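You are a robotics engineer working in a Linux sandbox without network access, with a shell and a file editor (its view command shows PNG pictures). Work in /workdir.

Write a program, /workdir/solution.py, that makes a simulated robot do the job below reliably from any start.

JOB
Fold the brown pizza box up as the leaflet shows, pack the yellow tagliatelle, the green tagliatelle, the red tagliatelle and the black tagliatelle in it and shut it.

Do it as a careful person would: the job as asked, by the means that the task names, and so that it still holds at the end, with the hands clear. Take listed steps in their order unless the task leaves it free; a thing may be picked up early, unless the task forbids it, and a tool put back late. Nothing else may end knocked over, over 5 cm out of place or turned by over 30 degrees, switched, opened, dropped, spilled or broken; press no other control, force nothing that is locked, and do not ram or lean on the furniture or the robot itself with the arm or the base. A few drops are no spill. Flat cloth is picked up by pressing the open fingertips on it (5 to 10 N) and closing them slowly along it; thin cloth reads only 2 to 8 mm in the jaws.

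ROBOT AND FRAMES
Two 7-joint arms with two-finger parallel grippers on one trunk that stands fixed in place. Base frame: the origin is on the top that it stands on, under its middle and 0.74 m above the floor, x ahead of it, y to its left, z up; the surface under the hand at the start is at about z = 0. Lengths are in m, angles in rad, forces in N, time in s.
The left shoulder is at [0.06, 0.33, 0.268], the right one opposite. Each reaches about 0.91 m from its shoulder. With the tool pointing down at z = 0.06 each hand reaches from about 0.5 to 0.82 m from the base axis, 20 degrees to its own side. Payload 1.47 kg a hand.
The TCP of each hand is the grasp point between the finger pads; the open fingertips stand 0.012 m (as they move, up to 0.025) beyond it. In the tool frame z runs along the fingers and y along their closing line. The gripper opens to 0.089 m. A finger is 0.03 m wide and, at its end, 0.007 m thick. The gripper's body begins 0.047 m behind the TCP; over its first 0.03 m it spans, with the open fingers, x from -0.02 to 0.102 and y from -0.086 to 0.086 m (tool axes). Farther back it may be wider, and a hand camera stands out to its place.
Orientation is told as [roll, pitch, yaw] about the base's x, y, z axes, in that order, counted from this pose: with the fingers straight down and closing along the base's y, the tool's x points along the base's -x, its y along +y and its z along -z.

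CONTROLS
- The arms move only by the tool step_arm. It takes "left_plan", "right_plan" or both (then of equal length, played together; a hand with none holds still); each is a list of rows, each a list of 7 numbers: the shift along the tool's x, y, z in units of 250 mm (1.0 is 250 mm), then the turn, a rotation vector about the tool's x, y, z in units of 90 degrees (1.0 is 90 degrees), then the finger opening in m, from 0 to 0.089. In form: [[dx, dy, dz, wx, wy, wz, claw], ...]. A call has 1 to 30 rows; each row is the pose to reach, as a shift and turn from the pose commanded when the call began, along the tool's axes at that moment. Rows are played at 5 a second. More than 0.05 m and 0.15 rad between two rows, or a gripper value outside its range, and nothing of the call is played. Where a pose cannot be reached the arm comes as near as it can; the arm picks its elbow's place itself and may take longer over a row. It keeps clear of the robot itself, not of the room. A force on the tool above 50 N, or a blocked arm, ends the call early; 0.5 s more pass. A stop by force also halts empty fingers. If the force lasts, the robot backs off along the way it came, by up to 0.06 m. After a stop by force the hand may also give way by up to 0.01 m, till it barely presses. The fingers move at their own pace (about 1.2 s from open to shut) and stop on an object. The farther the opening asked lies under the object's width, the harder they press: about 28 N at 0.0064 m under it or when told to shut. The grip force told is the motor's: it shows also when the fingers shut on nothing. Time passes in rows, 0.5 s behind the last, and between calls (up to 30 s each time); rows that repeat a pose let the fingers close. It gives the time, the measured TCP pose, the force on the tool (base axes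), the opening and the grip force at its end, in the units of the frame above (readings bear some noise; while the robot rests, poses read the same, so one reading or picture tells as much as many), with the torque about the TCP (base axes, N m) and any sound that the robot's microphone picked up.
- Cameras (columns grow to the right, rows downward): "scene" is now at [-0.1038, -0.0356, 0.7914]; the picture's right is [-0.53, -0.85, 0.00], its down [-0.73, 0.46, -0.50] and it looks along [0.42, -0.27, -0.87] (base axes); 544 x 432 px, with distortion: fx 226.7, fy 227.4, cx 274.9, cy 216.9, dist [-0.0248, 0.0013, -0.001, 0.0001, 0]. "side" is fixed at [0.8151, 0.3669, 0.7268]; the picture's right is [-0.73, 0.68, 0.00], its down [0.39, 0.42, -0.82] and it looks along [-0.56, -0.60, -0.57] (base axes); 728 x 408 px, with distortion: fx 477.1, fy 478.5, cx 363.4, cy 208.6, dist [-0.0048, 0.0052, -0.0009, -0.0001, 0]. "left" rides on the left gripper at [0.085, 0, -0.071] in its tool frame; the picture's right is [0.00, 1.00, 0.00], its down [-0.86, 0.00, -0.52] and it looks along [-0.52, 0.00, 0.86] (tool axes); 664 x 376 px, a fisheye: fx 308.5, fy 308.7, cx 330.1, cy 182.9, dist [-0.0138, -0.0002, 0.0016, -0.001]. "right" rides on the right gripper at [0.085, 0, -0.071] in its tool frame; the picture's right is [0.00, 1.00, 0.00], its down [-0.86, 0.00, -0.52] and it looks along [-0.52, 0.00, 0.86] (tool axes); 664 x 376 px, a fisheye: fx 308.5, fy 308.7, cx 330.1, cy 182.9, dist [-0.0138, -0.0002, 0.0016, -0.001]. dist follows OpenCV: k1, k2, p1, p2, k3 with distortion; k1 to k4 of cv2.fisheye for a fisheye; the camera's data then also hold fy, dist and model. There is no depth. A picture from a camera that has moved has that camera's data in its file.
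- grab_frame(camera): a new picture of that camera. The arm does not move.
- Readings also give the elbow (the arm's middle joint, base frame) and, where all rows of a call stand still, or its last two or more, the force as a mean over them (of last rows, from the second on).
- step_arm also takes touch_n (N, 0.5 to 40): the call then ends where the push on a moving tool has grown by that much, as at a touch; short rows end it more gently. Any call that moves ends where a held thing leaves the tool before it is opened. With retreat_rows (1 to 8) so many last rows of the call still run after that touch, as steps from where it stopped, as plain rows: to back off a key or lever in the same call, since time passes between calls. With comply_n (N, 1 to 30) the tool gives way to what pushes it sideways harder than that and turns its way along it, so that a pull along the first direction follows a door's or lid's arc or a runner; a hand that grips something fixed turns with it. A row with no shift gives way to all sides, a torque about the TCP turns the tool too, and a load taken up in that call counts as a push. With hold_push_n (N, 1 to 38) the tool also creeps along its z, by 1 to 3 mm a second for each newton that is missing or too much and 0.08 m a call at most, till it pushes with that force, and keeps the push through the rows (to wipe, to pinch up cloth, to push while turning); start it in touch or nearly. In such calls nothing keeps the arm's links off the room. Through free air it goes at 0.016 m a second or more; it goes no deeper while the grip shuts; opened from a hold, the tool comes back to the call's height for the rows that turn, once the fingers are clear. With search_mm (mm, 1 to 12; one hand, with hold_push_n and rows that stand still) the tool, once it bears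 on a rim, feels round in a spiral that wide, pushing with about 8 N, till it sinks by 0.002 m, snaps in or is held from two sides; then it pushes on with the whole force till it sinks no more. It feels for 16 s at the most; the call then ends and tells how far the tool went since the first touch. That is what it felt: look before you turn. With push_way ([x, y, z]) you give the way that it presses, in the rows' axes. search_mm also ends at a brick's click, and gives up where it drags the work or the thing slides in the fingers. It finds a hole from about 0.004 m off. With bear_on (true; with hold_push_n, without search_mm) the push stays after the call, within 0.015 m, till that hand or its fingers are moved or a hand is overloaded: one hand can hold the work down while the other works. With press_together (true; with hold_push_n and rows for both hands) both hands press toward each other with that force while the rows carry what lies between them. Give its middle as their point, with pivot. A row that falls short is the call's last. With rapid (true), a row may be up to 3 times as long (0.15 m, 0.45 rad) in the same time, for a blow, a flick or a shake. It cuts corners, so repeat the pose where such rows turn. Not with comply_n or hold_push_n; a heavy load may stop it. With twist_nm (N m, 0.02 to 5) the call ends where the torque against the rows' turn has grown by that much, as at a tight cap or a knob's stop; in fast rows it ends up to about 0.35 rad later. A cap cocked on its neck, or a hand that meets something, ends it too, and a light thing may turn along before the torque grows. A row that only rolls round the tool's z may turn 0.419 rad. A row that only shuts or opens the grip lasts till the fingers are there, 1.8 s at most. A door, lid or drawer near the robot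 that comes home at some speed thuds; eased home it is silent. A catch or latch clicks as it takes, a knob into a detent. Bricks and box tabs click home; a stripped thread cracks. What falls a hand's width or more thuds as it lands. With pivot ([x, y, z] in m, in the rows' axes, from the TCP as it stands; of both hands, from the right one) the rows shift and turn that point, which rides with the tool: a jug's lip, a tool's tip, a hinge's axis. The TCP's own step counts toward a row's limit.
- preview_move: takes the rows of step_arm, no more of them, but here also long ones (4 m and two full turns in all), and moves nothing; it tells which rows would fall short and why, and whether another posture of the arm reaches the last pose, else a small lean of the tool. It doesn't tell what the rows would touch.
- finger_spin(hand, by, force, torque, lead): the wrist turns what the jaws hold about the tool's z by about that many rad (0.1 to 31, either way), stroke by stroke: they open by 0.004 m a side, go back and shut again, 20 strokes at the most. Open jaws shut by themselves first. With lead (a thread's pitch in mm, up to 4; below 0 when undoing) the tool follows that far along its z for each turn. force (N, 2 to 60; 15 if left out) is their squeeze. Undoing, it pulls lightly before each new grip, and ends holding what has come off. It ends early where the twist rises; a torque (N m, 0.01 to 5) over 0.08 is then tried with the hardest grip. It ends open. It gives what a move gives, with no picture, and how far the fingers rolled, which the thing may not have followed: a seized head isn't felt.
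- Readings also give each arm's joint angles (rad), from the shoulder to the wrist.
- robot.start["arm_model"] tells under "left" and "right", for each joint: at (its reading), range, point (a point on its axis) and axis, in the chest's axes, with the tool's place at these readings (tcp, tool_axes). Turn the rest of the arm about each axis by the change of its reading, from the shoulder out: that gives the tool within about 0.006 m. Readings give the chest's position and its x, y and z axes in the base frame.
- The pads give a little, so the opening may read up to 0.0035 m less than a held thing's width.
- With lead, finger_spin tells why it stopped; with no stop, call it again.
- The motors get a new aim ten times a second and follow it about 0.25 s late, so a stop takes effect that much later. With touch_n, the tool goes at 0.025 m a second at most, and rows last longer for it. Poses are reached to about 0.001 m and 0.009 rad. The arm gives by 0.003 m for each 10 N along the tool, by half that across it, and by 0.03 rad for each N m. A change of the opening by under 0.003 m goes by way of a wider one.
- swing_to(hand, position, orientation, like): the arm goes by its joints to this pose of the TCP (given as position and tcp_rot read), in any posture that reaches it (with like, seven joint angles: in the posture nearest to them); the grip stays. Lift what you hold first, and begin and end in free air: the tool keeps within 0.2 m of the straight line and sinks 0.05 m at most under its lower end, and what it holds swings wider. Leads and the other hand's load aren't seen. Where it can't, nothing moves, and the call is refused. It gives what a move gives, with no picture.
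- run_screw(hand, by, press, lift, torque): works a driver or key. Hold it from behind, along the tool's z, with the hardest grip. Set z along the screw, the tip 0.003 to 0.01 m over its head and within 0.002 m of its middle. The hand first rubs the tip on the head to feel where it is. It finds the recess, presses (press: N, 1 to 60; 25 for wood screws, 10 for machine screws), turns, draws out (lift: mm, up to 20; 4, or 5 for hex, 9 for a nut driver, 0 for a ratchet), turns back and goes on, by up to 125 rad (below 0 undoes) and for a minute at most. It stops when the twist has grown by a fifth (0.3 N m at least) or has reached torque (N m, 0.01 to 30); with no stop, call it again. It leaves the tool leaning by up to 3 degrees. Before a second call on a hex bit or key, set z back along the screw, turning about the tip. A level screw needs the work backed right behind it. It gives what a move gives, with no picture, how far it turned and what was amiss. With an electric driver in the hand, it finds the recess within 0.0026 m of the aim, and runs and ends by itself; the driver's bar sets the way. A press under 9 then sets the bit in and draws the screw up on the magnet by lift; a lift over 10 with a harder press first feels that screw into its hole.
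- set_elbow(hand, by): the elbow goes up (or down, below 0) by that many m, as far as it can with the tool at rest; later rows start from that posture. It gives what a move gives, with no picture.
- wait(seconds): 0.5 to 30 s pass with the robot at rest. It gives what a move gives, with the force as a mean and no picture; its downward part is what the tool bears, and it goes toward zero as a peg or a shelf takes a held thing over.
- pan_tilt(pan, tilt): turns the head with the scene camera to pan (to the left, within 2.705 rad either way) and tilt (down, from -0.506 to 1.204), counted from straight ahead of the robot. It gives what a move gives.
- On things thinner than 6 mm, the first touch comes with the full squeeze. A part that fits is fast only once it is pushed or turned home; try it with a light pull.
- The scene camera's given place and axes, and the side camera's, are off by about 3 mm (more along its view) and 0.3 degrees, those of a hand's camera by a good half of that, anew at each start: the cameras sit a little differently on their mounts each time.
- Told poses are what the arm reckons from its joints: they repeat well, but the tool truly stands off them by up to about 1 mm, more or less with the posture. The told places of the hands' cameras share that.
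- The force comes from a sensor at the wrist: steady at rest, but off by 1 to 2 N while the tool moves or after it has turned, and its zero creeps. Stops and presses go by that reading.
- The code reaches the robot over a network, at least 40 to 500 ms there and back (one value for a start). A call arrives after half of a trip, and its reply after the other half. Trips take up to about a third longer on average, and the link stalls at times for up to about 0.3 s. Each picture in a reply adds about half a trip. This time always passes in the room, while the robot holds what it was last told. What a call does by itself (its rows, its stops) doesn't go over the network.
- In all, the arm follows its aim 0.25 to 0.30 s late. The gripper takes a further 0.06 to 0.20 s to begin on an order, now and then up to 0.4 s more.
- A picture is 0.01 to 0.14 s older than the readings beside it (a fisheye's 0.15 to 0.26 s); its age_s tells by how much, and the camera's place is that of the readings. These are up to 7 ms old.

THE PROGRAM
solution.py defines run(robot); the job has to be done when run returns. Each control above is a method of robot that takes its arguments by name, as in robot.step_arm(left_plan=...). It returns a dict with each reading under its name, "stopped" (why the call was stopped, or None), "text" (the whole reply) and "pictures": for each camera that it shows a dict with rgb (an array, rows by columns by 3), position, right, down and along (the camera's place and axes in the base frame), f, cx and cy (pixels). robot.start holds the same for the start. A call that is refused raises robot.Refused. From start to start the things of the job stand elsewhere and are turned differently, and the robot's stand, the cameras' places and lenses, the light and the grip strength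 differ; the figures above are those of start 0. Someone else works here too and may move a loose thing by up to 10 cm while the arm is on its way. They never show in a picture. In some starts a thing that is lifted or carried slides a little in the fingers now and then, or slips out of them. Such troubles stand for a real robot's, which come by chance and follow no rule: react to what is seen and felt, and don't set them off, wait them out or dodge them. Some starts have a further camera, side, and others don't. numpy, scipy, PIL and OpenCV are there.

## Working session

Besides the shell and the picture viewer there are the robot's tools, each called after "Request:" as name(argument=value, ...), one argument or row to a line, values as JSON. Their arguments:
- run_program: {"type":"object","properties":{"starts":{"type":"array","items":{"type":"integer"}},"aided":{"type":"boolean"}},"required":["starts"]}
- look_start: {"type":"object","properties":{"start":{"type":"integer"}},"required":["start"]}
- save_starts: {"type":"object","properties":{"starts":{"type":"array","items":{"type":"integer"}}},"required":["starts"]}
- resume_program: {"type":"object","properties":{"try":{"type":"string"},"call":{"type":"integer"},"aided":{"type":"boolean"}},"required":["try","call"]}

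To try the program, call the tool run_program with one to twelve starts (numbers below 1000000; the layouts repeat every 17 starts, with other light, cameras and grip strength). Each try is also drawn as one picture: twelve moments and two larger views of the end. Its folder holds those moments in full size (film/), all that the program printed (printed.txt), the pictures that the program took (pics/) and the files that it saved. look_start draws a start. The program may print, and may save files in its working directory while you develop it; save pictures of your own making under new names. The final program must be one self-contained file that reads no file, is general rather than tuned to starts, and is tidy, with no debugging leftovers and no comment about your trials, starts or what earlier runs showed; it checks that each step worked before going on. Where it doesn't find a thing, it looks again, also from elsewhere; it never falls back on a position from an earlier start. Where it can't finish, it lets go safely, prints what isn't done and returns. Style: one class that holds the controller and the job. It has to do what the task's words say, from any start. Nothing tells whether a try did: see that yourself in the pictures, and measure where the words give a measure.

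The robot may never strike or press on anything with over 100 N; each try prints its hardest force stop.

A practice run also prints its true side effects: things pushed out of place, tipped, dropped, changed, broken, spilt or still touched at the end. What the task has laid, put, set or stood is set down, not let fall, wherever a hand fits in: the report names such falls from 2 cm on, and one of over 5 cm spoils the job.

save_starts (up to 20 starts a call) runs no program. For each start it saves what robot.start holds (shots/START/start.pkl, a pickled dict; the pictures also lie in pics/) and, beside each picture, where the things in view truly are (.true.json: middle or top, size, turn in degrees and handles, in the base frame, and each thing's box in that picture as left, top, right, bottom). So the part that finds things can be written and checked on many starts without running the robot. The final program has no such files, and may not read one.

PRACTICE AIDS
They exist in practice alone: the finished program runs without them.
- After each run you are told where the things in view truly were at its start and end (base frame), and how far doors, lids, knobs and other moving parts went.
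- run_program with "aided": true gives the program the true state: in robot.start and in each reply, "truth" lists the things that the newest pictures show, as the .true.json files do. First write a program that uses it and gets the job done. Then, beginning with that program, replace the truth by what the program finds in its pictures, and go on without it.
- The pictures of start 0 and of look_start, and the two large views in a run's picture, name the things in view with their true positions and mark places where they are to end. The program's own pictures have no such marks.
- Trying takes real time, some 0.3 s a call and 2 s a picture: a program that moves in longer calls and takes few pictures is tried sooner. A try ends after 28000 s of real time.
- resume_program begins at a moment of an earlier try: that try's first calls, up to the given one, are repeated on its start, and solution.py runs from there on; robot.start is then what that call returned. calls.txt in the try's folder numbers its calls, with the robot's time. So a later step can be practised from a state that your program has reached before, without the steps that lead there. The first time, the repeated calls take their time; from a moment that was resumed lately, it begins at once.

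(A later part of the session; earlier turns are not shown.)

```bash
cd /workdir; cat src/a_head.py src/e_act.py
```

```text
"""Folds a pizza box from its flat blank, packs four pasta nests in it and shuts it.

Lengths are in m. A pose is (TCP, tool axes, opening), a place on the table is (x, y, yaw), and the
box's folds are in degrees from flat. The box frame has its origin under the middle of the base,
y toward the lid and z up.
"""
import itertools
import re
from collections import Counter, namedtuple

import cv2
import numpy as np
from scipy import linalg, ndimage, sparse
from scipy.spatial.transform import Rotation

HANDS = ("left", "right")
OTHER = {"left": "right", "right": "left"}
X, Y, Z = np.eye(3)
HOME = np.zeros(3)
TOOL_DOWN = np.diag([-1.0, 1.0, -1.0])
WIDE = 0.0888
ELBOW_LIMIT = 2.95

CARD = 0.003
WALL_HEIGHT = 0.0565
HOLD_FORCE = 38
DWELL = 7
# Card springs back, so each kind of flap is bent to the first angle in order to rest at the second.
BENDS = {"side": (158, 88), "ear": (163, 84), "wing": (160, 91), "flap": (115, 66)}
STAGES = (("right side", "left side"),
          ("right front ear", "right back ear", "left back ear", "left front ear"),
          ("inner wall",),
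          ("right lid wing", "left lid wing", "lid flap"),
          ("back wall",),
          ("lid",))
RESTS = {name: {name: BENDS[name.split()[-1]][1]} for stage in STAGES for name in stage if name.split()[-1] in BENDS}
RESTS.update({"inner wall": {"front wall": 90, "wall top": 81, "inner wall": 99}, "back wall": {"back wall": 20},
              "lid": {"back wall": 88, "lid": 94, "lid flap": 86}})
EAR_SPLAY = (-5, -20, -33)
LID_LAG, LID_CLEAR = -38, 0.04
SWEEPS = {"right side": {"right side": 150}, "left side": {"left side": 150},
          "back wall": {"back wall": 88, "lid": LID_LAG}, "lid": {"back wall": 90}}
SLACK = {"side": 12, "ear": 15, "wing": 9, "flap": 15, "wall": 10, "top": 10, "lid": 8}
# What a step may have left behind.
FOLD_GUESSES = [{name: angle} for name in RESTS if name.split()[-1] in BENDS for angle in (0, 25, 45, 65, 85)]
FOLD_GUESSES += [{name: angle} for name in RESTS if "ear" in name for angle in (-20, -45, -70)]
FOLD_GUESSES += [{"back wall": angle} for angle in (0, 12, 25, 35)]
FOLD_GUESSES += [dict(zip(RESTS["inner wall"], angles))
                 for angles in ((0, 0, 0), (0, 0, 30), (10, 0, 50), (29, 1, 56), (48, 3, 66), (50, 40, 68), (90, 81, 99))]
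FOLD_GUESSES += [dict(zip(RESTS["lid"], angles)) for angles in (
    *itertools.product((10, 25, 40, 55, 70), (-5, 15, 35, 55), (66,)), (88, 55, 66), (88, 75, 66), (88, 80, 0), (88, 85, 86), (88, 94, 86))]
RIM_WEIGHT, PRIOR, EDGE_NOISE, MOUNT_DRIFT = 25, 60, 0.002, 0.15
CAMERAS = ("left", "right", "scene", "side")
LENS, LENS_TILT = np.array([0.085, 0, -0.071]), 0.544
LOOKOUTS = [(0.3, -0.42), (0.3, 0.2), (0.2, -0.12), (0.48, -0.3), (0.2, -0.6), (0.5, 0.1), (0.3, 0.4), (0.45, -0.55)]
HEADROOM = 0.29
MOUNT_DOUBT = np.outer([0.6, 0.6, 1, 1], [0.003, 0.003, 0.004, 0.005, 0.005, 0.005]).ravel()
FRONT_EDGE, FRONT_FLAP = np.array([0, -0.1534, 0]), 0.0526
ROLL_GRIPS = list(itertools.product((1, -1), (0, 0.35, -0.35)))
FLAP_TILTS = (0, -0.3, 0.3)
NEST_TILTS = (0, -0.3, 0.3, -0.55, 0.55)
TUCK_GRIPS = list(itertools.product((1, -1), (-0.5, -0.25, 0, 0.25, 0.5), (False, True)))
DRAG_SLIP = 1.27
EASY, HARD = 2.2, 5.0
SQUEEZES = (0.0, 0.01, 0.02)
NEST_GRIP = 0.049
NEST_SPOTS = {"yellow": (0.039, 0.037), "green": (-0.039, 0.037), "red": (0.039, -0.037), "black": (-0.039, -0.037)}
NEST_RADIUS, NEST_HEIGHT, BOARD = 0.027, 0.021, 0.012
LEAFLET = (0.42, 0.193, 0.265)
LEAFLET_LEAN = np.radians(30)

# Tints (log of red and of blue over green), counted from the table's.
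TINTS = {"table": (0, 0), "card": (0.33, -0.12), "paper": (0.18, 0.15), "floor": (0.24, 0.04), "tray": (-0.22, -0.08),
         "yellow": (0.36, -0.48), "green": (0.01, -0.38), "red": (0.9, -0.15)}

# The map of the table top.
CELL = 0.01
MAP = np.stack(np.meshgrid(np.arange(-75, 105) * CELL, np.arange(-100, 100) * CELL, 0.0, indexing="ij"), -1)[:, :, 0]

# One of the hands plays one of the strokes while the other presses with one of the holds, if there are any.
# The sweep is where the card passes.
Task = namedtuple("Task", "strokes holds push sweep handicap hands", defaults=(0.0, HANDS))
Plan = namedtuple("Plan", "cost hand stroke goals hold", defaults=(None,))
Way = namedtuple("Way", "cost stroke posture balls")
# A view is a picture sorted into layers by colour. A sheet is what a view tells about one thing, laid on the table.
View = namedtuple("View", "camera picture layers weight")
Sheet = namedtuple("Sheet", "eye corner cell area rims", defaults=(None,))


class Hitch(Exception):
    """A step could not be carried through."""


def mirrored(points):
    return [(-x, y) for x, y in reversed(points)]


def symmetric(points):
    return points + mirrored(points)


def blank_panels():
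    """The blank, lying flat: name -> (parent, point on the crease, way outward, outline)."""
    side = [(91.6, -93.2), (144.6, -93.2), (144.6, 93.2), (91.6, 93.2)]
    back_ear = [(94, 93.2), (142, 93.2), (142, 139), (129, 152), (94, 152)]
    front_ear = [(x, -y) for x, y in reversed(back_ear)]
    wing = [(86.9, 155), (103, 159), (117, 170), (127, 187), (131, 205), (131, 306), (86.9, 324)]
    inner = [(33, -206), (33, -209), (68, -209), (68, -206), (87, -206), (87, -156.7)]
    panels = {
        "base": (None, (0, 0), X, symmetric([(91.6, -96.5), (91.6, 96.5)])),
        "front wall": ("base", (0, -96.5), -Y, symmetric([(91.6, -150.1), (91.6, -96.5)])),
        "wall top": ("front wall", (0, -150.1), -Y, symmetric([(87, -156.7), (87, -150.1)])),
        "inner wall": ("wall top", (0, -156.7), -Y, symmetric(inner)),
        "back wall": ("base", (0, 96.5), Y, symmetric([(91.6, 96.5), (91.6, 149.7)])),
        "lid": ("back wall", (0, 149.7), Y, symmetric([(86.9, 149.7), (86.9, 333)])),
        "lid flap": ("lid", (0, 333), Y, symmetric([(82, 333), (70, 377)])),
    }
    for name, sign, flip in (("right", 1, list), ("left", -1, mirrored)):
        panels[name + " side"] = ("base", (sign * 91.6, 0), sign * X, flip(side))
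        panels[name + " front ear"] = (name + " side", (sign * 118, -93.2), -Y, flip(front_ear))
        panels[name + " back ear"] = (name + " side", (sign * 118, 93.2), Y, flip(back_ear))
        panels[name + " lid wing"] = ("lid", (sign * 86.9, 255), sign * X, flip(wing))

    def metres(points):
        points = np.array(points, float) / 1000
        return np.concatenate([points, np.full(points.shape[:-1] + (1,), CARD / 2)], -1)

    return {name: (parent, metres(crease), out, metres(outline))
            for name, (parent, crease, out, outline) in panels.items()}


PANELS = blank_panels()
FOLDS = list(PANELS)[1:]

# The robot's fixed parts as capsules: both ends and the radius.
TRUNK = [((0, 0, 0), (0, 0, 0.01), 0.055), ((-0.08, 0, 0.08), (0.06, 0, 0.08), 0.03),
         ((0, 0, 0.1), (-0.1, 0, 0.75), 0.028), ((-0.1, -0.03, 0.78), (-0.1, 0.03, 0.78), 0.07)]


def unit(v):
    v = np.asarray(v, float)
    return v / np.linalg.norm(v, axis=-1, keepdims=True)


def dot(a, b):
    return np.sum(a * b, -1)


def apply(rot, v):
    return (rot @ np.asarray(v, float)[..., None])[..., 0]


def inverse(rot):
    return np.swapaxes(rot, -1, -2)


def wrap(angle):
    return (angle + np.pi) % (2 * np.pi) - np.pi


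def turn(axis, angle):
    """Rotation matrices about unit axes; both arguments broadcast."""
    angle = np.asarray(angle, float)[..., None, None]
    cross = np.cross(np.asarray(axis, float)[..., None, :], -np.eye(3))
    return np.eye(3) + np.sin(angle) * cross + (1 - np.cos(angle)) * (cross @ cross)


def angle_about(axis, a, b):
    return np.arctan2(dot(axis, np.cross(a, b)), dot(a, b) - dot(a, axis) * dot(b, axis))


def turns_meeting(axis, v, w, value):
    """Both angles t for which turn(axis, t) @ v has the given dot product with w (nan if none)."""
    along = dot(axis, v) * dot(axis, w)
    a, b = dot(v, w) - along, dot(np.cross(axis, v), w)
    with np.errstate(invalid="ignore", divide="ignore"):
        spread = np.arccos((value - along) / np.hypot(a, b))
    return np.arctan2(b, a) + np.stack([spread, -spread])


def upright(closing):
    """The tool's axes with the fingers straight down and closing along the given way."""
    return np.column_stack([np.cross(closing, -Z), closing, -Z])


def fingertip(gap):
    """How far the fingertips stand beyond the TCP at this opening."""
    return np.interp(gap, [0, 0.02, 0.04, 0.06, 0.075, 0.089], [0.0242, 0.025, 0.0239, 0.0208, 0.017, 0.012])


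def tip_pose(point, rot, gap, finger=0):
    """The pose (TCP, axes, opening) that puts a fingertip's pad side, or the middle of both, at a point."""
    return np.asarray(point, float) - rot @ [0, finger * gap / 2, fingertip(gap)], rot, gap


def touching(point, normal, rot):
    """The pose in which the shut fingertips meet a surface with this normal at a point."""
    return tip_pose(point + rot[:, :2] @ (np.tanh(6 * normal @ rot[:, :2]) * [0.015, 0.007]), rot, 0.0)


def raised(pose, by):
    return pose[0] + by * Z, pose[1], pose[2]


def placed(place, pose):
    """A pose given in the box frame, for the box at place (x, y, yaw)."""
    rot = turn(Z, place[2])
    return rot @ pose[0] + [place[0], place[1], 0], rot @ pose[1], pose[2]


def seen_from(place, points):
    """Points of the base frame in the frame of a place."""
    return (points - [place[0], place[1], 0]) @ turn(Z, place[2])


def between(poses, step, turn_step):
    """The poses that follow the first one, filled in so that no step is longer than given."""
    out = []
    for (p0, r0, _), (p1, r1, gap) in zip(poses, poses[1:]):
        spin = Rotation.from_matrix(r0.T @ r1).as_rotvec()
        count = max(1, int(np.ceil(max(np.linalg.norm(p1 - p0) / step, np.linalg.norm(spin) / turn_step) - 1e-6)))
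        for share in np.arange(1, count + 1) / count:
            out.append((p0 + (p1 - p0) * share, r0 @ Rotation.from_rotvec(spin * share).as_matrix(), gap))
    return out


def panel_frames(place, folds):
    """Each panel's rotation and shift from the flat blank to the base frame."""
    frames = {}
    for name, (parent, crease, out, _) in PANELS.items():
        if parent is None:
            frames[name] = turn(Z, place[2]), np.array([place[0], place[1], 0.0])
        else:
            rot, shift = frames[parent]
            bend = turn(np.cross(out, Z), np.radians(folds.get(name, 0.0)))
            frames[name] = rot @ bend, shift + rot @ (crease - bend @ crease)
    return frames


def outlines(place, folds):
    """Each panel's corners in the base frame."""
    return {name: PANELS[name][3] @ rot.T + shift for name, (rot, shift) in panel_frames(place, folds).items()}


def subdivided(outline, step):
    """Points along a closed outline, at most a step apart."""
    return np.vstack([np.linspace(a, b, int(np.linalg.norm(b - a) / step) + 1, endpoint=False)
                      for a, b in zip(outline, np.roll(outline, -1, 0))])


def box_gap(place, folds, points, radii, level=0.0):
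    """The gap from each set of balls to a level over the table and to the panels that stand up."""
    distance = points[..., 2] - level
    for name, (rot, shift) in panel_frames(place, folds).items():
        outline = PANELS[name][3]
        if (outline @ rot.T + shift)[:, 2].max() > 0.015:
            local = (points - shift) @ rot
            outside = local - np.clip(local, outline.min(0), outline.max(0))
            distance = np.minimum(distance, np.linalg.norm(outside, axis=-1))
    return (distance - radii).min(-1)


def leaflet_distance(place, points):
    """The distance to the wedge that the leaflet and its stand take up."""
    across, deep, high = np.moveaxis(seen_from(place, points), -1, 0)
    deep = deep + LEAFLET[1] / 2
    face = high * np.sin(LEAFLET_LEAN) - deep * np.cos(LEAFLET_LEAN)
    out = np.stack([np.abs(across) - LEAFLET[0] / 2, np.maximum(face, -deep),
                    np.maximum(high - LEAFLET[2], deep - LEAFLET[1])])
    return np.maximum(np.linalg.norm(np.maximum(out[:2], 0), axis=0) + np.minimum(out[:2].max(0), 0), out[2])


def sample(grid, points, cell=CELL):
    """Values at the given points of a grid that begins at the map's corner."""
    index = np.moveaxis((points - MAP[0, 0]) / cell, -1, 0)[:grid.ndim]
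    return ndimage.map_coordinates(grid, index.reshape(grid.ndim, -1), order=1, mode="nearest").reshape(index.shape[1:])


def capsule_distance(points, a, b):
    a, span = np.asarray(a, float), np.subtract(b, a)
    share = np.clip((points - a) @ span / (span @ span), 0, 1)
    return np.linalg.norm(points - a - share[..., None] * span, axis=-1)


def crowding(gap):
    """The cost of passing something at this distance."""
    return 2.0 * (np.maximum(0, 0.03 - gap) / 0.03) ** 2


def fairly_ranked(costs, groups):
    """The order of some costs, in which no group takes all the first ranks."""
    order = np.lexsort((costs, groups))
    rank = np.arange(len(order)) - np.searchsorted(groups[order], groups[order])
    return order[np.argsort(costs[order] + 0.15 * rank)]


def hand_balls(p, rot, gap):
    """Centres of the balls that cover a hand; their radii are HAND_RADII."""
    gap = np.broadcast_to(gap, p.shape[:-1])[..., None, None]
    local = HAND_BALLS[:, :3] + gap * HAND_BALLS[:, 3:6]
    return p[..., None, :] + local @ inverse(rot)


# Balls over a hand, in the tool frame: centre, its shift for each metre of opening, radius.
HAND_BALLS = np.array(
    [(0, s * 0.002, 0.010, 0, s * 0.5, -0.12, 0.014) for s in (1, -1)]
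    + [(0, s * 0.008, -0.018, 0, s * 0.5, -0.12, 0.019) for s in (1, -1)]
    + [(0, s * 0.034, -0.052, 0, s * 0.37, -0.08, 0.021) for s in (1, -1)]
    + [(0, s * 0.022, -0.082, 0, 0, 0, 0.037) for s in (1, -1)]
    + [(0, 0, z, 0, 0, 0, 0.046) for z in (-0.12, -0.16, -0.2)]
    + [(0.089, 0, -0.08, 0, 0, 0, 0.026), (0.055, 0, -0.1, 0, 0, 0, 0.018)])
HAND_RADII = HAND_BALLS[:, 6]
FINGER_BALLS = np.array(list(itertools.product((-0.009, 0.009), (-1, 1), (-0.005, -0.017, -0.029, -0.041))))

    # ---- holding the box down ----

    def hold_strokes(self, points, away_from, folds, height=CARD, leans=(0.0, 0.3), sides=(0.0,)):
        """Ways to press the shut fingertips on one of the points."""
        touches = []
        for point in points:
            point = np.array([*point, height])
            away = unit((point - away_from) * [1, 1, 0])
            for lean, side, yaw in itertools.product(leans, sides, np.arange(6) * np.pi / 3):
                rot = turn(np.cross(Z, away), lean) @ turn(away, side) @ upright(turn(Z, yaw) @ away)
                touches.append(tip_pose(point + Z * (np.abs(rot[2, :2]) @ [0.013, 0.006]), rot, 0.0))
        balls = hand_balls(*(np.array(column) for column in zip(*touches)))
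        clear = box_gap(HOME, folds, balls[:, 2:], HAND_RADII[2:]) > 0.003
        return [[raised(touch, 0.085), touch] for touch, good in zip(touches, clear) if good]

    def press(self, hand, hold, push):
        """Presses on the box with the given push (box frame)."""
        touch, wanted = placed(self.place, hold[1]), -turn(Z, self.place[2]) @ push
< truncated lines 333-579 >
...part in RESTS[name]) < 18:
            self.pry(name, hand, option, FRONT_FLAP)
            around = [(FRONT_FLAP + 0.008) * np.array([np.cos(t), np.sin(t)]) for t in np.radians([55, 40])]
            self.play(hand, self.edge_stroke(*option, around + [(FRONT_FLAP + 0.02, 0.04)]))
            self.play(hand, self.roll_stroke(sign, tilt, [(70, 65, 0, 89), (100, 65, 0, 0), (122, 65, 0, 0)]))
        else:
            self.play(hand, self.roll_stroke(sign, tilt, [(122, 125, 0, 0)]))
        if self.folds["front wall"] > 5 or self.folds["inner wall"] > 60:
            lift = [(122, 25, 0, 0), (100, 3, 0, 0), (55, 3, 0, 0), (42, 14, 0, 0), (25, 30, 0, 0), (8, 38, 0, 0), (90, 45, 0, 0)]
            self.play(hand, self.roll_stroke(sign, tilt, lift), step=0.012)
            curl = curl[4:]
        for path in (curl, catch):
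            self.play(hand, path, step=0.015, turn_step=0.1)
            self.peek("roll", hand)
        self.heard = ""
        self.play(hand, tuck + tuck[-1:] * 2, step=0.005, turn_step=0.04)
        self.peek("roll", hand)
        if self.now[hand + "_opening"] > 0.028:
            raise Hitch("a finger caught on the front wall")
        self.ease(OTHER[hand])
        self.play(hand, lean, step=0.008, turn_step=0.1)
        clicked = any(self.push_home(hand) for _ in range(3))
        self.grip(hand, 0.03)
        self.shift(hand, 0.085 * Z)
        self.let_go(OTHER[hand])
        if clicked:
            self.touched = set()

    def push_home(self, hand):
        """Pinches the double wall and bears down on it, giving way sideways; tells whether its tabs clicked."""
        self.grip(hand, 0.0)
        self.grip(hand, 0.007)
        self.trace("pinch", self.now[hand + "_opening"], self.force(hand))
        for _ in range(14):
            if "click" in self.heard:
                break
            force = self.force(hand)
            self.shift(hand, np.clip(force * [1, 1, 0] / 6000, -0.002, 0.002) - min(0.003, (44 - force[2]) / 3500) * Z)
        self.peek("click" if "click" in self.heard else "NO CLICK", hand)
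        self.shift(hand, 0.012 * Z, step=0.006)
        return "click" in self.heard

    # ---- the lid ----

    def lift_task(self, name, folds):
        """A hand pinches a wing and turns the back wall up by it while the lid lags behind, then straightens the lid."""
        flat, strokes, handicap = {**folds, "back wall": 0, "lid": 0}, [], []
        states = [*np.linspace((folds["back wall"], folds["lid"]), (88, LID_LAG), 11), (70, -20), (52, -1), (36, 16)]
        frames = [panel_frames(HOME, {**folds, "back wall": wall, "lid": lid})["lid"] for wall, lid in states]
        for side, along, lean, tilt, sign in itertools.product(HANDS, (-0.045, 0.01), (0.2, 0.45, 0.7), (0.03, 0.22), (1, -1)):
            _, crease, out, _ = PANELS[side + " lid wing"]
            wing = turn(np.cross(out, Z), np.radians(RESTS[side + " lid wing"][side + " lid wing"]) + tilt)
            tool = turn(wing @ Z, lean * out[0]) @ np.column_stack([np.cross(sign * wing @ Z, -wing @ out), sign * wing @ Z, -wing @ out])
            p = tip_pose(crease + along * Y + (0.01 + 0.015 * np.sin(lean)) * wing @ out, tool, 0.0)[0]
            if box_gap(HOME, flat, hand_balls(p, tool, 0.04)[6:], HAND_RADII[6:]) > 0.003:
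                arc = [(rot @ p + shift, rot @ tool, 0.0) for rot, shift in frames]
                first, last = (*arc[0][:2], 0.04), (*arc[-1][:2], 0.04)
                strokes.append([raised(first, 0.07), first, *arc, raised(last, 0.05)])
                handicap.append([2 * abs(tilt) + 0.3 * (along > 0)])
        holds = [self.tuck_paths(*grip)[0] for grip in TUCK_GRIPS]
        if not self.packed():
            holds += self.hold_strokes(itertools.product((-0.04, 0, 0.04), (-0.035, 0.01)), 0.3 * Y,
                                       {**folds, **SWEEPS[name]}, CARD, (0.1, 0.4), (0, -0.4, 0.4))
        return strokes, holds, -25 * Z, np.array(handicap)

    def raise_lid(self, name, plan, task):
        hand, stroke = plan.hand, task.strokes[plan.stroke]
        self.play(hand, stroke[1:2])
        self.grip(hand, 0.0)
        if self.now[hand + "_opening"] < 0.0008:
            raise Hitch("the fingers missed the lid")
        self.play(hand, stroke[3:-4], step=0.025)
        self.wait(DWELL)
        self.peek("lifted", "scene")
        self.play(hand, stroke[-4:-1], step=0.015)
        self.peek("straight", "scene")
        self.grip(hand, 0.04)
        self.play(hand, stroke[-1:])
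        self.let_go(OTHER[hand])

    def lid_point(self, rise, along):
        """The point on the lid's outside, so far from its hinge, when it stands by rise (degrees) over the box."""
        return PANELS["back wall"][1] + 0.0532 * Z + turn(X, np.radians(180 - rise)) @ [0, along, -CARD / 2]

    def sweep_axes(self):
        """Ways to hold a shut hand, leaning back so far that only its fingertips meet the upright lid."""
        found = []
        for yaw, side in itertools.product(np.radians(np.arange(-120, 121, 30)), (-0.5, -0.25, 0, 0.25, 0.5)):
            rots = turn(X, -np.arange(0.35, 0.76, 0.05)) @ turn(Y, side) @ upright(turn(Z, yaw) @ X)
            found += [rot for rot in rots if (hand_balls(*touching(HOME, Y, rot))[4:, 1] - HAND_RADII[4:]).min() > 0.004][:1]
        return found

    def sweep_paths(self, rot):
        """A shut hand's poses that stand the lid up from behind, push it over the box, and then back the box up.

        The fingers slide toward the hinge only while the lid is upright, as that would buckle it otherwise.
        """
        stand = []
        for t, clear in zip(np.radians([9, 11, 22, 32, 45, 60, 75]), (0.025, 0, 0, 0, 0, 0, 0)):
            corner = PANELS["back wall"][1] + turn(X, t) @ [0, 0.2365, -CARD / 2]
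            stand.append(touching(corner + clear * Y + (0.028 - 0.006 * t) * rot[:, 2], Y, rot))
        stand += [touching(np.array([0, 0.1, z]), Y, rot) for z in (0.215, 0.095)]
        push = [touching(self.lid_point(rise, along), turn(X, np.radians(90 - rise)) @ Y, rot)
                for rise, along in ((75, 0.044), (62, 0.047), (52, 0.049), (43, 0.051), (32, 0.051))]
        stop = [touching(np.array([0, y, z]), Y, rot) for y, z in ((0.075, 0.11), (0.125, 0.085), (0.12, 0.036), (0.0985, 0.036))]
        return [(stand[0][0] + 0.1 * Z - 0.045 * rot[:, 2], rot, 0.0), *stand], push, stop

    def tuck_paths(self, sign, tilt, crosswise):
        """A hand's poses that hold the front wall down, go over to the lid, and there tuck the flap in with the free finger."""
        def axes(lean):
            return turn(X, lean) @ upright(sign * Y) @ turn(Y, tilt)

        rot = turn(X, 0.45) @ turn(Y, -sign * tilt) @ upright(-X) if crosswise else axes(0.56)
        touch, tuck = touching(np.array([0, -0.094, WALL_HEIGHT]), Z, rot), []
        away = [raised(touch, 0.006), tip_pose([0, -0.125, 0.105], rot, 0.0), tip_pose([0, -0.135, 0.185], axes(0.25), 0.0)]
        for rise, along, lean, gap in [(35, 0.166, 9, WIDE), (26, 0.166, 12, WIDE), (17, 0.167, 14, WIDE),
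                                       (17, 0.167, 14, 0.052), (17, 0.15, 14, 0.052), (17, 0.13, 14, 0.052),
                                       (13, 0.131, 17, 0.052), (10.5, 0.134, 19, 0.052), (10, 0.145, 10, 0.07),
                                       (8, 0.16, 5, WIDE), (-1.5, 0.16, 5, WIDE)]:
            rot = axes(np.radians(lean))
            tuck.append(tip_pose(self.lid_point(rise, along) + 0.015 * np.sign(tilt) * rot[:, 0], rot, gap, sign))
        return [raised(touch, 0.085), touch], [*away, raised(tuck[0], 0.04)], tuck

    def shut_task(self, name, folds):
        strokes = [[*stand[:2], stand[5], *stand[7:], push[-1], stop[-1]] for stand, push, stop in map(self.sweep_paths, self.sweep_axes())]
        holds = [[*hold, *over[1:], tuck[2], tuck[5], tuck[-1]]
                 for hold, over, tuck in (self.tuck_paths(*grip) for grip in TUCK_GRIPS)]
        handicap = np.add.outer([abs(stroke[0][1][0, 2]) for stroke in strokes], [abs(tilt) for _, tilt, _ in TUCK_GRIPS])
        return strokes, holds, -28 * Z, 0.6 * handicap

    def shut_lid(self, name, plan, task):
        rear, front = plan.hand, OTHER[plan.hand]
        stand, push, stop = self.sweep_paths(task.strokes[plan.stroke][0][1])
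        _, over, tuck = self.tuck_paths(*TUCK_GRIPS[plan.hold])
        self.play(rear, stand[1:], step=0.02)
        self.peek("stood", "scene")
        self.play(rear, push[:-1], step=0.01)
        self.wait(DWELL / 2)
        self.peek("swept", "scene")
        self.ease(front)
        self.play(front, over[:-1])
        self.peek("free", "scene")
        self.play(rear, push[-1:], step=0.01)
        self.peek("low", "scene")
        self.play(front, over[-1:] + tuck[:2], step=0.02)
        self.play(rear, stop[:2])
        self.play(front, tuck[2:3], step=0.02)
        self.play(rear, stop[2:], step=0.02)
        self.peek("stop", "scene")
        self.play(front, tuck[3:6], step=0.008)
        self.peek("tucked", front)
        self.play(front, tuck[6:], step=0.008)
        self.peek("home", front)
        self.shift(front, 0.08 * Z)
        self.play(rear, [stop[2], raised(stop[2], 0.08)])

    # ---- the nests ----

    def packed(self):
        return [colour for colour in NEST_SPOTS if colour in self.done]

    def nest_grasps(self, foot, tilt, gap):
        """Ways down to a nest that stands at the foot point, for a hand that leans by tilt."""
        strokes = []
        for yaw in np.arange(12) * np.pi / 6:
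            rot = upright(turn(Z, yaw) @ X) @ turn(Y, tilt)
            p = tip_pose(foot + (0.005 + 0.015 * abs(np.sin(tilt))) * Z + rot[:, 2] * [1, 1, 0] * 0.004, rot, 0.055)[0]
            strokes.append([(p + 0.1 * Z, rot, gap), (p, rot, gap)])
        return strokes

    def put_choices(self, colour, tilt):
        """The strokes that set a nest down on its spot in the box, and the handicap of each."""
        strokes = self.nest_grasps(standing(np.array([*NEST_SPOTS[colour], CARD]), self.place), tilt, NEST_GRIP)
        balls = np.array([hand_balls(*down[:2], 0.066) for _, down in strokes])
        return strokes, self.tightness(colour, balls, 0.012)

    def tightness(self, colour, balls, allowance=0.0):
        """The cost of each hand's balls being near the box's walls, the other nests or other things on the table."""
        gap = box_gap(self.place, self.folds, balls[:, 2:], HAND_RADII[2:])
        others = [(foot, NEST_RADIUS - allowance) for other, foot in self.nests.items() if other != colour]
        for foot, radius in others + [(point, CELL) for point in self.odds]:
            gap = np.minimum(gap, (np.linalg.norm(balls - foot - 0.014 * Z, axis=-1) - HAND_RADII).min(1) - radius)
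        return 80 * np.maximum(0.008 - gap, 0)

    def pick_plans(self, colour):
        """For each hand and tilt that gets at a nest, the best plans to take it."""
        plans = {}
        for tilt in NEST_TILTS:
            strokes = self.nest_grasps(self.nests[colour], tilt, 0.078)
            handicap = self.tightness(colour, np.array([hand_balls(*down) for _, down in strokes])) + 0.5 * abs(tilt)
            plans.update({(hand, tilt): self.solo_plans(strokes, (hand,), handicap)[:2] for hand in HANDS})
        if not any(plans.values()):
            raise Hitch("no hand gets at it")
        return {grasp: found for grasp, found in plans.items() if found}

    def pack_task(self, colour, _):
        """The strokes that set a nest down in the box, for the hand that takes it up best."""
        costs = {grasp: plans[0].cost for grasp, plans in self.pick_plans(colour).items()}
        good = [grasp for grasp, cost in costs.items() if cost < min(costs.values()) + 1]
        strokes = [stroke for tilt in {tilt for _, tilt in good}
                   for stroke in self.nest_grasps(np.array([*NEST_SPOTS[colour], CARD]), tilt, NEST_GRIP)]
        balls = standing(np.array([hand_balls(*down[:2], 0.066) for _, down in strokes]), self.place)
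        handicap = self.tightness(colour, balls, 0.012)[:, None]
        return Task(strokes, [], None, None, handicap - handicap.min(), tuple({hand for hand, _ in good}))

    def pick(self, colour):
        """Takes a nest up; gives the hand that holds it and that hand's tilt."""
        plans = []
        for (hand, tilt), picks in self.pick_plans(colour).items():
            puts, handicap = self.put_choices(colour, tilt)
            plans += [(plan.cost + put.cost, tilt, plan) for put in self.solo_plans(puts, (hand,), handicap)[:1] for plan in picks]
        for cost, tilt, plan in sorted(plans, key=lambda entry: entry[0])[:5]:
            if self.arrange(plan.goals, {plan.hand: 0.078}):
                break
        else:
            raise Hitch("no hand gets at it")
        self.trace("pick", colour, round(cost, 2), plan.hand, tilt)
        hand, planned = plan.hand, self.nests[colour]
        if not self.find_nest(colour, self.views(hand)) or np.linalg.norm(self.nests[colour] - planned) > 0.025:
            raise Hitch("it is not where it was")
        over, down = self.nest_grasps(self.nests[colour], tilt, 0.078)[plan.stroke]
        self.move(hand, [over, raised(down, 0.04)], step=0.03)
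        if not self.try_move(hand, [down], step=0.01, touch_n=6):
            if self.pose(hand)[0][2] > down[0][2] + BOARD:
                raise Hitch("a finger came down on something")
            self.shift(hand, 0.005 * Z)
        self.grip(hand, NEST_GRIP)
        self.trace("grasp", self.now[hand + "_opening"], self.now[hand + "_grasp_force"], self.force(hand))
        self.shift(hand, 0.1 * Z, step=0.025)
        return hand, tilt

    def holds_nest(self, hand):
        return self.now[hand + "_grasp_force"] > 2 and self.now[hand + "_opening"] > NEST_GRIP + 0.001

    def put(self, colour, hand, tilt):
        for _ in range(3):
            strokes, handicap = self.put_choices(colour, tilt)
            plan = next((plan for plan in self.solo_plans(strokes, (hand,), handicap)[:4]
                         if self.holds_nest(hand) and self.arrange(plan.goals, {})), None)
            if not self.holds_nest(hand):
                raise Hitch("it slipped out of the fingers")
            if plan is not None and self.stayed("put"):
                break
        else:
            raise Hitch("the arm found no way to the box")
        over, down = self.put_choices(colour, tilt)[0][plan.stroke]
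        self.move(hand, [over, raised(down, 0.03)], step=0.03)
        self.try_move(hand, [raised(down, -0.002)], step=0.01, touch_n=4)
        self.trace("put", round(plan.cost, 2), "over %.1f" % (1000 * (self.pose(hand)[0] - down[0])[2]), self.force(hand), self.now[hand + "_opening"])
        held = self.holds_nest(hand)
        self.nests[colour] = self.tip(hand) * [1, 1, 0] + CARD * Z
        self.grip(hand, 0.064)
        self.shift(hand, 0.1 * Z)
        if not held:
            raise Hitch("it slipped out of the fingers")
```

```bash
cd /workdir; sed -n 1,150p src/e_act.py
```

```text
    # ---- holding the box down ----

    def hold_strokes(self, points, away_from, folds, height=CARD, leans=(0.0, 0.3), sides=(0.0,)):
        """Ways to press the shut fingertips on one of the points."""
        touches = []
        for point in points:
            point = np.array([*point, height])
            away = unit((point - away_from) * [1, 1, 0])
            for lean, side, yaw in itertools.product(leans, sides, np.arange(6) * np.pi / 3):
                rot = turn(np.cross(Z, away), lean) @ turn(away, side) @ upright(turn(Z, yaw) @ away)
                touches.append(tip_pose(point + Z * (np.abs(rot[2, :2]) @ [0.013, 0.006]), rot, 0.0))
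        balls = hand_balls(*(np.array(column) for column in zip(*touches)))
        clear = box_gap(HOME, folds, balls[:, 2:], HAND_RADII[2:]) > 0.003
        return [[raised(touch, 0.085), touch] for touch, good in zip(touches, clear) if good]

    def press(self, hand, hold, push):
        """Presses on the box with the given push (box frame)."""
        touch, wanted = placed(self.place, hold[1]), -turn(Z, self.place[2]) @ push
        self.move(hand, [raised(touch, 0.008)])
        landing = self.tip(hand)
        self.move(hand, [raised(touch, push[2] / 7000)], step=0.007)
        for _ in range(5):
            error = self.force(hand) - wanted
            if np.linalg.norm(error) < max(0.13 * np.linalg.norm(wanted), 3):
                break
            self.shift(hand, np.clip(error / 3000, -0.005, 0.005))
        self.trace("press", hand, self.force(hand), 1000 * (self.tip(hand) - landing))
        if self.force(hand)[2] < wanted[2] / 2:
            raise Hitch("the holding hand found nothing to press on")
        slip = (self.tip(hand) - landing) * [1, 1, 0]
        self.place = self.place + slip * max(0, 1 - 0.001 / max(np.linalg.norm(slip), 1e-6))

    def ease(self, hand):
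        """Takes back the push of a holding hand, without rubbing it over the card."""
        rest = self.pose(hand)
        self.move(hand, [raised((rest[0], *self.aim[hand][1:]), -0.002)])

    def let_go(self, hand):
        self.ease(hand)
        self.move(hand, [raised(self.aim[hand], 0.006), raised(self.aim[hand], 0.088)])

    # ---- the steps' tasks ----

    def task(self, name, folds):
        """The choices for one step, on a box that is folded as given. Another try favours other choices."""
        if name in NEST_SPOTS:
            return self.pack_task(name, folds)
        kind = {"inner wall": self.roll_task, "back wall": self.lift_task, "lid": self.shut_task}
        strokes, holds, push, handicap = kind.get(name, self.ear_task if "ear" in name else self.flap_task)(name, folds)
        rng, spread = np.random.default_rng(self.tries[name]), 1.5 * (self.tries[name] > 0)
        handicap = handicap + np.add.outer(rng.uniform(0, spread, len(strokes)), rng.uniform(0, spread, len(holds)))
        passed = SWEEPS.get(name, RESTS[name])
        stages = [{**folds, **{key: share * angle for key, angle in passed.items()}} for share in (0.25, 0.5, 0.75, 1)]
        sweep = np.vstack([subdivided(outline, 0.05) for stage in stages for outline in outlines(HOME, stage).values()])
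        sweep = sweep[sweep[:, 2] > 0.02]
        return Task(strokes, holds, push, sweep[np.unique((sweep / 0.035).round(), axis=0, return_index=True)[1]], handicap)

    def do_step(self, name, task, plans):
        """Presses the box down with one hand and does the step with the other; tells whether it came to that."""
        for plan in plans[:4]:
            if self.arrange(plan.goals, {plan.hand: task.strokes[plan.stroke][0][2], OTHER[plan.hand]: 0.0}):
                break
        else:
            raise Hitch("the arms found no way to the box")
        self.trace("STEP", name, round(plan.cost, 2), plan.hand, plan.stroke, task.holds[plan.hold][1][0])
        if not self.stayed(name):
            return False
        self.press(OTHER[plan.hand], task.holds[plan.hold], task.push)
        self.touched = set(RESTS[name]) | ({PANELS[name][0]} if "ear" in name else set())
        self.bent |= self.touched
        self.tries[name] += 1
        kind = {"inner wall": self.roll_front, "back wall": self.raise_lid, "lid": self.shut_lid}
        kind.get(name, self.fold_ear if "ear" in name else self.fold_flap)(name, plan, task)
        self.folds.update(RESTS[name])
        return True

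    def play(self, hand, poses, **options):
        """Plays poses that are given in the box frame."""
        self.move(hand, [placed(self.place, pose) for pose in poses], **options)

    # ---- sides, wings and the lid's flap ----

    def edge_stroke(self, crease, out, face, path):
        """A hand's poses for a path (outward from a crease, up) of the lower edge of one of its faces."""
        kind, sign, tilt = face
        if kind == "pad":
            rot, gap, offset = turn(np.cross(out, Z), -0.04) @ upright(sign * out), WIDE, [0, sign * WIDE / 2, 0]
        else:
            rot, gap = turn(np.cross(out, Z), 0.015) @ upright(sign * np.cross(Z, out)), 0.0
            offset = [sign * 0.015, 0, 0]
        rot, corner = turn(out, tilt) @ rot, (0.015 if kind == "pad" else 0.007) * abs(np.sin(tilt))
        return [tip_pose(crease + u * out + (z + corner) * Z - rot @ offset, rot, gap) for u, z in path]

    def push_path(self, name):
        """A flap's length, and the path of a finger's edge that pushes it over once it is a little raised."""
        _, crease, out, outline = PANELS[name]
        length = ((outline - crease) @ out).max()
        path = [(length * np.cos(t) + CARD / 2 * np.sin(t), max(0.003, length * np.sin(t) - 0.017 + 0.004 * t))
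                for t in np.radians(np.linspace(25, 80, 5))]
        grip = length - 0.012
        for t in np.radians(np.linspace(92, BENDS[name.split()[-1]][0], 5)):
            path.append((grip * np.cos(t) + CARD / 2 * np.sin(t), CARD / 2 + grip * np.sin(t) - CARD / 2 * np.cos(t)))
        return length, path

    def flap_options(self, name):
        """Where along a flap, and with which face, a hand may push it."""
        _, crease, out, _ = PANELS[name]
        offsets = (-0.03, 0, 0.03) if "wing" in name else (-0.05, -0.025, 0, 0.025, 0.05)
        return [(crease * [1, 1, 0] + offset * np.cross(Z, out), out, face) for offset in offsets
                for face in itertools.product(("pad", "rim"), (1, -1), FLAP_TILTS)]

    def flap_task(self, name, folds):
        _, crease, out, _ = PANELS[name]
        (length, path), options, along = self.push_path(name), self.flap_options(name), np.cross(Z, out)
        sketch = [(length + 0.008, 0.09), (length + 0.008, 0), path[2], path[5], path[7], path[-1], (path[-1][0], 0.09)]
        if name == "lid flap":
            depths = (0.16,)
        else:
            side, part = name.split(" ", 1)
            depths = (0.14, 0.2) if part == "side" and folds[OTHER[side] + " side"] < 10 else (0.11, 0.14)
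        holds = self.hold_strokes([(crease - depth * out + offset * along)[:2] for depth in depths
                                   for offset in (-0.06, -0.03, 0, 0.03, 0.06)], crease, folds, sides=(0, -0.3, 0.3))
        tips = np.array([p + rot[:, 2] * fingertip(0) for _, (p, rot, _) in holds])
        slant = np.array([abs(rot[:, 2] @ along) for _, (_, rot, _) in holds])
        handicap = [(((tips - point) @ along) / 0.06) ** 2 + slant + 2.5 * abs(face[2]) for point, _, face in options]
        return [self.edge_stroke(*option, sketch) for option in options], holds, 7 * out - HOLD_FORCE * Z, np.array(handicap)

    def pry(self, name, hand, option, length):
        """Feels for a flat flap's edge, pushes hard against it and carries it up by friction."""
        def follow_edge(points, **options):
            self.play(hand, self.edge_stroke(*option, points), **options)

        way, preload = turn(Z, self.place[2]) @ option[1], min(14 + 3 * self.tries[name], 23)
        follow_edge([(length + 0.011, z) for z in (0.012, 0.005, 0.002, 0.001, 0.0002, -0.0005, -0.0012)])
        floor = (self.pose(hand)[0] - self.edge_stroke(*option, [(length, 0)])[0][0])[2]
        low, reach = floor - 0.0008, length - 0.004
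        self.trace("floor", round(floor, 4), self.force(hand))
        follow_edge([(length + 0.001, low), (reach, low)], step=0.006)
        for _ in range(4):
            short = preload - self.force(hand) @ way
            if short < 5:
                break
            reach -= min(0.005, short / 2800)
            follow_edge([(reach, low)])
        give = (self.pose(hand)[0] - self.aim[hand][0]) @ way
        shift = reach + give - length
        radius = length - give - max(0, preload - self.force(hand) @ way) / 2800
        self.trace("pry floor %.1f shift %.1f force %.0f" % (floor * 1000, shift * 1000, self.force(hand) @ way))
        if self.force(hand) @ way < 5:
```

```bash
cd /workdir; sed -n 150,275p src/e_act.py; cat src/g_run.py
```

```text
        if self.force(hand) @ way < 5:
            raise Hitch("the finger missed the card's edge")
        self.place = self.place + shift * way
        follow_edge([(radius * np.cos(t), floor + CARD / 2 * (1 - np.cos(t)) + radius * np.sin(t))
                     for t in np.radians([3, 8, 15, 24, 34, 45, 55])])

    def fold_flap(self, name, plan, _):
        hand, (length, path), (crease, out, face) = plan.hand, self.push_path(name), self.flap_options(name)[plan.stroke]
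        approach = [(length + 0.008, 0.012), (length + 0.004, 0.004)]
        if self.folds[name] < 18:
            self.pry(name, hand, (crease, out, face), length)
            approach = [(length + 0.006) * np.array([np.cos(t), np.sin(t)]) for t in np.radians([55, 40, 25])] + approach
        self.play(hand, self.edge_stroke(crease, out, face, approach))
        self.play(hand, self.edge_stroke(crease, out, face, path))
        self.wait(DWELL)
        self.peek("bent", hand)
        self.play(hand, self.edge_stroke(crease, out, face, [(path[-1][0] + 0.012, 0.06), (path[-1][0] + 0.02, 0.09)]))
        self.let_go(OTHER[hand])
        for ear in PANELS:
            if PANELS[ear][0] == name:
                self.folds[ear] = EAR_SPLAY[1]
                self.bent.add(ear)

    # ---- ears ----

    def ear_stroke(self, name, folds, yaw, lean):
        """A sweep that turns an ear inward about its upright crease, for a shut hand that leans over the box."""
        side, crease, out, _ = PANELS[name]
        rot, shift = panel_frames(HOME, folds)[side]
        up, inward = rot @ PANELS[side][2], rot @ Z
        foot = rot @ (PANELS[side][1] + crease * Y) + shift + 0.016 * up
        tool = turn(np.cross(up, inward), lean) @ turn(up, yaw) @ np.column_stack([np.cross(out, -up), out, -up])
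        poses = []
        start = -100 if self.tries[name] else EAR_SPLAY[-1]
        for t, clear in zip(np.radians(np.linspace(start, BENDS["ear"][0], 10)), [0.008] + [0] * 9):
            along, normal = out * np.cos(t) + inward * np.sin(t), inward * np.cos(t) - out * np.sin(t)
            corner = tool[:, :2] @ (np.tanh(6 * normal @ tool[:, :2]) * [0.015, 0.011])
            clear += 0.037 * lean * max(np.cos(t), 0)
            poses.append(tip_pose(foot + 0.038 * along - (CARD / 2 + clear) * normal - corner, tool, 0.0))
        last = poses[-1][0] - 0.012 * normal
        return [(poses[0][0] + 0.07 * up, tool, 0.0), *poses, (last + 0.012 * up, tool, 0.0), (last + 0.07 * up, tool, 0.0)]

    def nudge_stroke(self, name, tool):
        """A shut hand's push that sets the side wall upright next to one of its ears."""
        side, crease, _, _ = PANELS[name]
        out = PANELS[side][2]
        rot = upright(unit(tool[:, 1] * [1, 1, 0]))
        corner = np.abs(out @ rot[:, :2]) @ [0.015, 0.007]
        wall = PANELS[side][1] * X + 0.6 * crease * Y + (corner + CARD / 2) * out
        return [tip_pose(wall + u * out + z * Z, rot, 0.0)
                for u, z in [(0.024, 0.08), (0.024, 0.038), (-0.001, 0.038), (0.012, 0.042), (0.012, 0.09)]]

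    def ear_task(self, name, folds):
        side, crease, _, _ = PANELS[name]
        options = list(itertools.product(np.arange(8) * np.pi / 4, (0, 0.35)))
        strokes = [self.ear_stroke(name, folds, *option) for option in options]
        if any(folds[ear] > 45 for ear, panel in PANELS.items() if panel[0] == side and ear != name):
            strokes = [stroke + self.nudge_stroke(name, stroke[0][1]) for stroke in strokes]
        points = [(x, y) for x in (-0.055, 0, 0.055) for y in (-0.06, 0, 0.06) if np.hypot(x - crease[0], y - crease[1]) > 0.15]
        return strokes, self.hold_strokes(points, crease, folds, leans=(0, 0.35)), -15 * Z, np.array(options)[:, 1:]

    def fold_ear(self, name, plan, task):
        hand, stroke = plan.hand, task.strokes[plan.stroke]
        self.play(hand, stroke[1:11], step=0.025)
        self.peek("bent", hand)
        self.play(hand, stroke[11:], step=0.025)
        self.let_go(OTHER[hand])

    # ---- the front wall ----

    def roll_stroke(self, sign, tilt, path):
        """A hand's poses for a path of its inner fingertip: outward from the front crease, up, lean, opening (mm)."""
        poses = []
        for u, z, lean, gap in path:
            rot = turn(X, np.radians(lean)) @ upright(sign * Y) @ turn(Y, tilt)
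            corner = 0.015 * np.sign(tilt) * rot[:, 0] * [0, 1, 1]
            poses.append(tip_pose(corner + [0, -0.0965 - u / 1000, z / 1000], rot, gap / 1000, sign))
        return poses

    def straddle(self, front, top, inner, low):
        """Where the fingertips stand that hold the front's three creases at these angles (see roll_stroke)."""
        ways = [np.array([np.cos(t), np.sin(t)]) for t in np.radians(np.cumsum([front, top, inner]))]
        normals = [np.array([way[1], -way[0]]) for way in ways]
        outer = [0, 1.5] + low * ways[0] + 1.5 * normals[0]
        tip = [0, 1.5] + 53.6 * ways[0] + 6.6 * ways[1] + 35 * ways[2] + 1.5 * normals[2]
        lean = max(np.arctan2(tip[1] - outer[1], outer[0] - tip[0]), 0)
        gap = (outer - tip) @ normals[0] / (normals[0] @ [np.cos(lean), -np.sin(lean)])
        return (*tip, np.degrees(lean), gap)

    def roll_paths(self, sign, tilt):
        """The poses that curl the front over, straddle it, tuck the inner wall in and lean the palm on the wall's top."""
        curl = [(122, 25, 0, 0), (118, 4, 0, 0), (108, 14, 0, 0), (98, 38, 0, 0), (80, 57, 0, 0), (56, 71, 0, 0),
                (30, 77, 0, 0), (10, 74, 0, 0), (-3.5, 67, 0, 0)]
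        catch = [(-4, 67, 0, 22), (-5, 66.5, 0, 44), *[(-6, 66, 2, 64)] * 4, (-7, 65, 12, 64), (-9, 63, 26, 64),
                 self.straddle(70, 13, 88, 46), self.straddle(80, 13, 82, 44)]
        tuck = [self.straddle(*state) for state in [
            (90, 12, 78, 44), (90, 15, 90, 38), (90, 35, 90, 26), (90, 55, 90, 20), (90, 75, 90, 20)]]
        tuck += [(-8, 22, 0, 9), (-3.3, 22, 0, 0)]
        rot = upright(sign * Y)
        lean = [tip_pose([0, -0.0932, z] + rot[:, 0] * x, rot @ turn(Y, max(tilt, np.radians(angle))), 0.012)
                for x, z, angle in [(0.01, 0.028, 20), (0.03, 0.03, 45), (0.03, 0.022, 45)]]
        return [self.roll_stroke(sign, tilt, path) for path in (curl, catch, tuck)] + [lean]

    def roll_task(self, name, folds):
        strokes, hover = [], 0.14 if self.tries[name] else 0.09
        for sign, tilt in ROLL_GRIPS:
            curl, catch, tuck, lean = self.roll_paths(sign, tilt)
            start = self.edge_stroke(FRONT_EDGE, -Y, ("pad", -sign, 0), [(FRONT_FLAP + 0.008, z) for z in (hover, 0)])
            strokes.append([*start, curl[5], catch[-2], tuck[-1], lean[0], lean[-1], raised(lean[-1], 0.08)])
        holds = self.hold_strokes([(x, 0.072) for x in (-0.02, 0, 0.02)], FRONT_EDGE, folds, sides=(0, -0.3, 0.3))
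        handicap = np.add.outer([2 * abs(tilt) for _, tilt in ROLL_GRIPS], [abs(touch[1][0, 2]) for _, touch in holds])
        return strokes, holds, -7 * Y - HOLD_FORCE * Z, handicap

    def roll_front(self, name, plan, _):
        hand, (sign, tilt) = plan.hand, ROLL_GRIPS[plan.stroke]
        option, (curl, catch, tuck, lean) = (FRONT_EDGE, -Y, ("pad", -sign, 0)), self.roll_paths(sign, tilt)
        if sum(self.folds[part] for part in RESTS[name]) < 18:
            self.pry(name, hand, option, FRONT_FLAP)
            around = [(FRONT_FLAP + 0.008) * np.array([np.cos(t), np.sin(t)]) for t in np.radians([55, 40])]
            self.play(hand, self.edge_stroke(*option, around + [(FRONT_FLAP + 0.02, 0.04)]))
            self.play(hand, self.roll_stroke(sign, tilt, [(70, 65, 0, 89), (100, 65, 0, 0), (122, 65, 0, 0)]))
        else:
            self.play(hand, self.roll_stroke(sign, tilt, [(122, 125, 0, 0)]))
        if self.folds["front wall"] > 5 or self.folds["inner wall"] > 60:
            lift = [(122, 25, 0, 0), (100, 3, 0, 0), (55, 3, 0, 0), (42, 14, 0, 0), (25, 30, 0, 0), (8, 38, 0, 0), (90, 45, 0, 0)]
            self.play(hand, self.roll_stroke(sign, tilt, lift), step=0.012)

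    # ---- the job ----

    def is_folded(self, name):
        if name == "back wall":
            return outlines(HOME, self.folds)["lid"][:, 2].max() > LID_CLEAR
        return all(self.folds[key] > angle - SLACK[key.split()[-1]] for key, angle in RESTS[name].items())

    def took(self, name):
        """Looks whether a step has taken, and more thoroughly if it seems not to or if it is the last one."""
        self.look("after")
        if name == "lid" or not self.is_folded(name):
            self.inspect()
        if not self.is_folded(name):
            return False
        self.folds.update(RESTS[name])
        self.touched = set()
        return True

    def fold(self, names, later):
        """Does the steps of one stage, the handiest first, and does again those that didn't take."""
        for _ in range(len(names) + 6):
            if "lid" in names and not self.is_folded("back wall"):
                self.done.remove("back wall")
                self.fold(("back wall",), names)
            try:
                name, task, plans = self.make_room([name for name in names if name not in self.done], later)
                if self.do_step(name, task, plans) and self.took(name):
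                    self.done.append(name)
            except Hitch as hitch:
                self.log("HITCH", hitch)
                self.retreat()
                self.inspect()
            if set(names) <= set(self.done):
                return
        raise Hitch("could not fold the " + " and the ".join(name for name in names if name not in self.done))

    def pack(self, colour):
        """Sets a nest down in the box; one that fell or that lies badly is taken up again."""
        if colour not in self.nests:
            self.seek_nest(colour, self.views("scene"))
        for _ in range(8):
            try:
                self.make_room([colour], STAGES[-1])
                self.put(colour, *self.pick(colour))
                set_down = True
            except Hitch as hitch:
                self.log("HITCH", hitch)
                self.retreat()
                set_down = False
            self.seek_nest(colour, self.look("packed"))
            if set_down and np.abs(seen_from(self.place, self.nests[colour])).max() < 0.055:
                self.done.append(colour)
                return
        raise Hitch(f"could not pack the {colour} tagliatelle")

    def run(self):
        try:
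            self.survey()
            for names, later in zip(STAGES[:-1], STAGES[1:]):
                self.fold(names, later)
            for colour in NEST_SPOTS:
                self.pack(colour)
            self.fold(STAGES[-1], ())
            print("The box is folded, packed and shut.")
        except Hitch as hitch:
            self.retreat()
            print(f"Not finished: {hitch}.")
```

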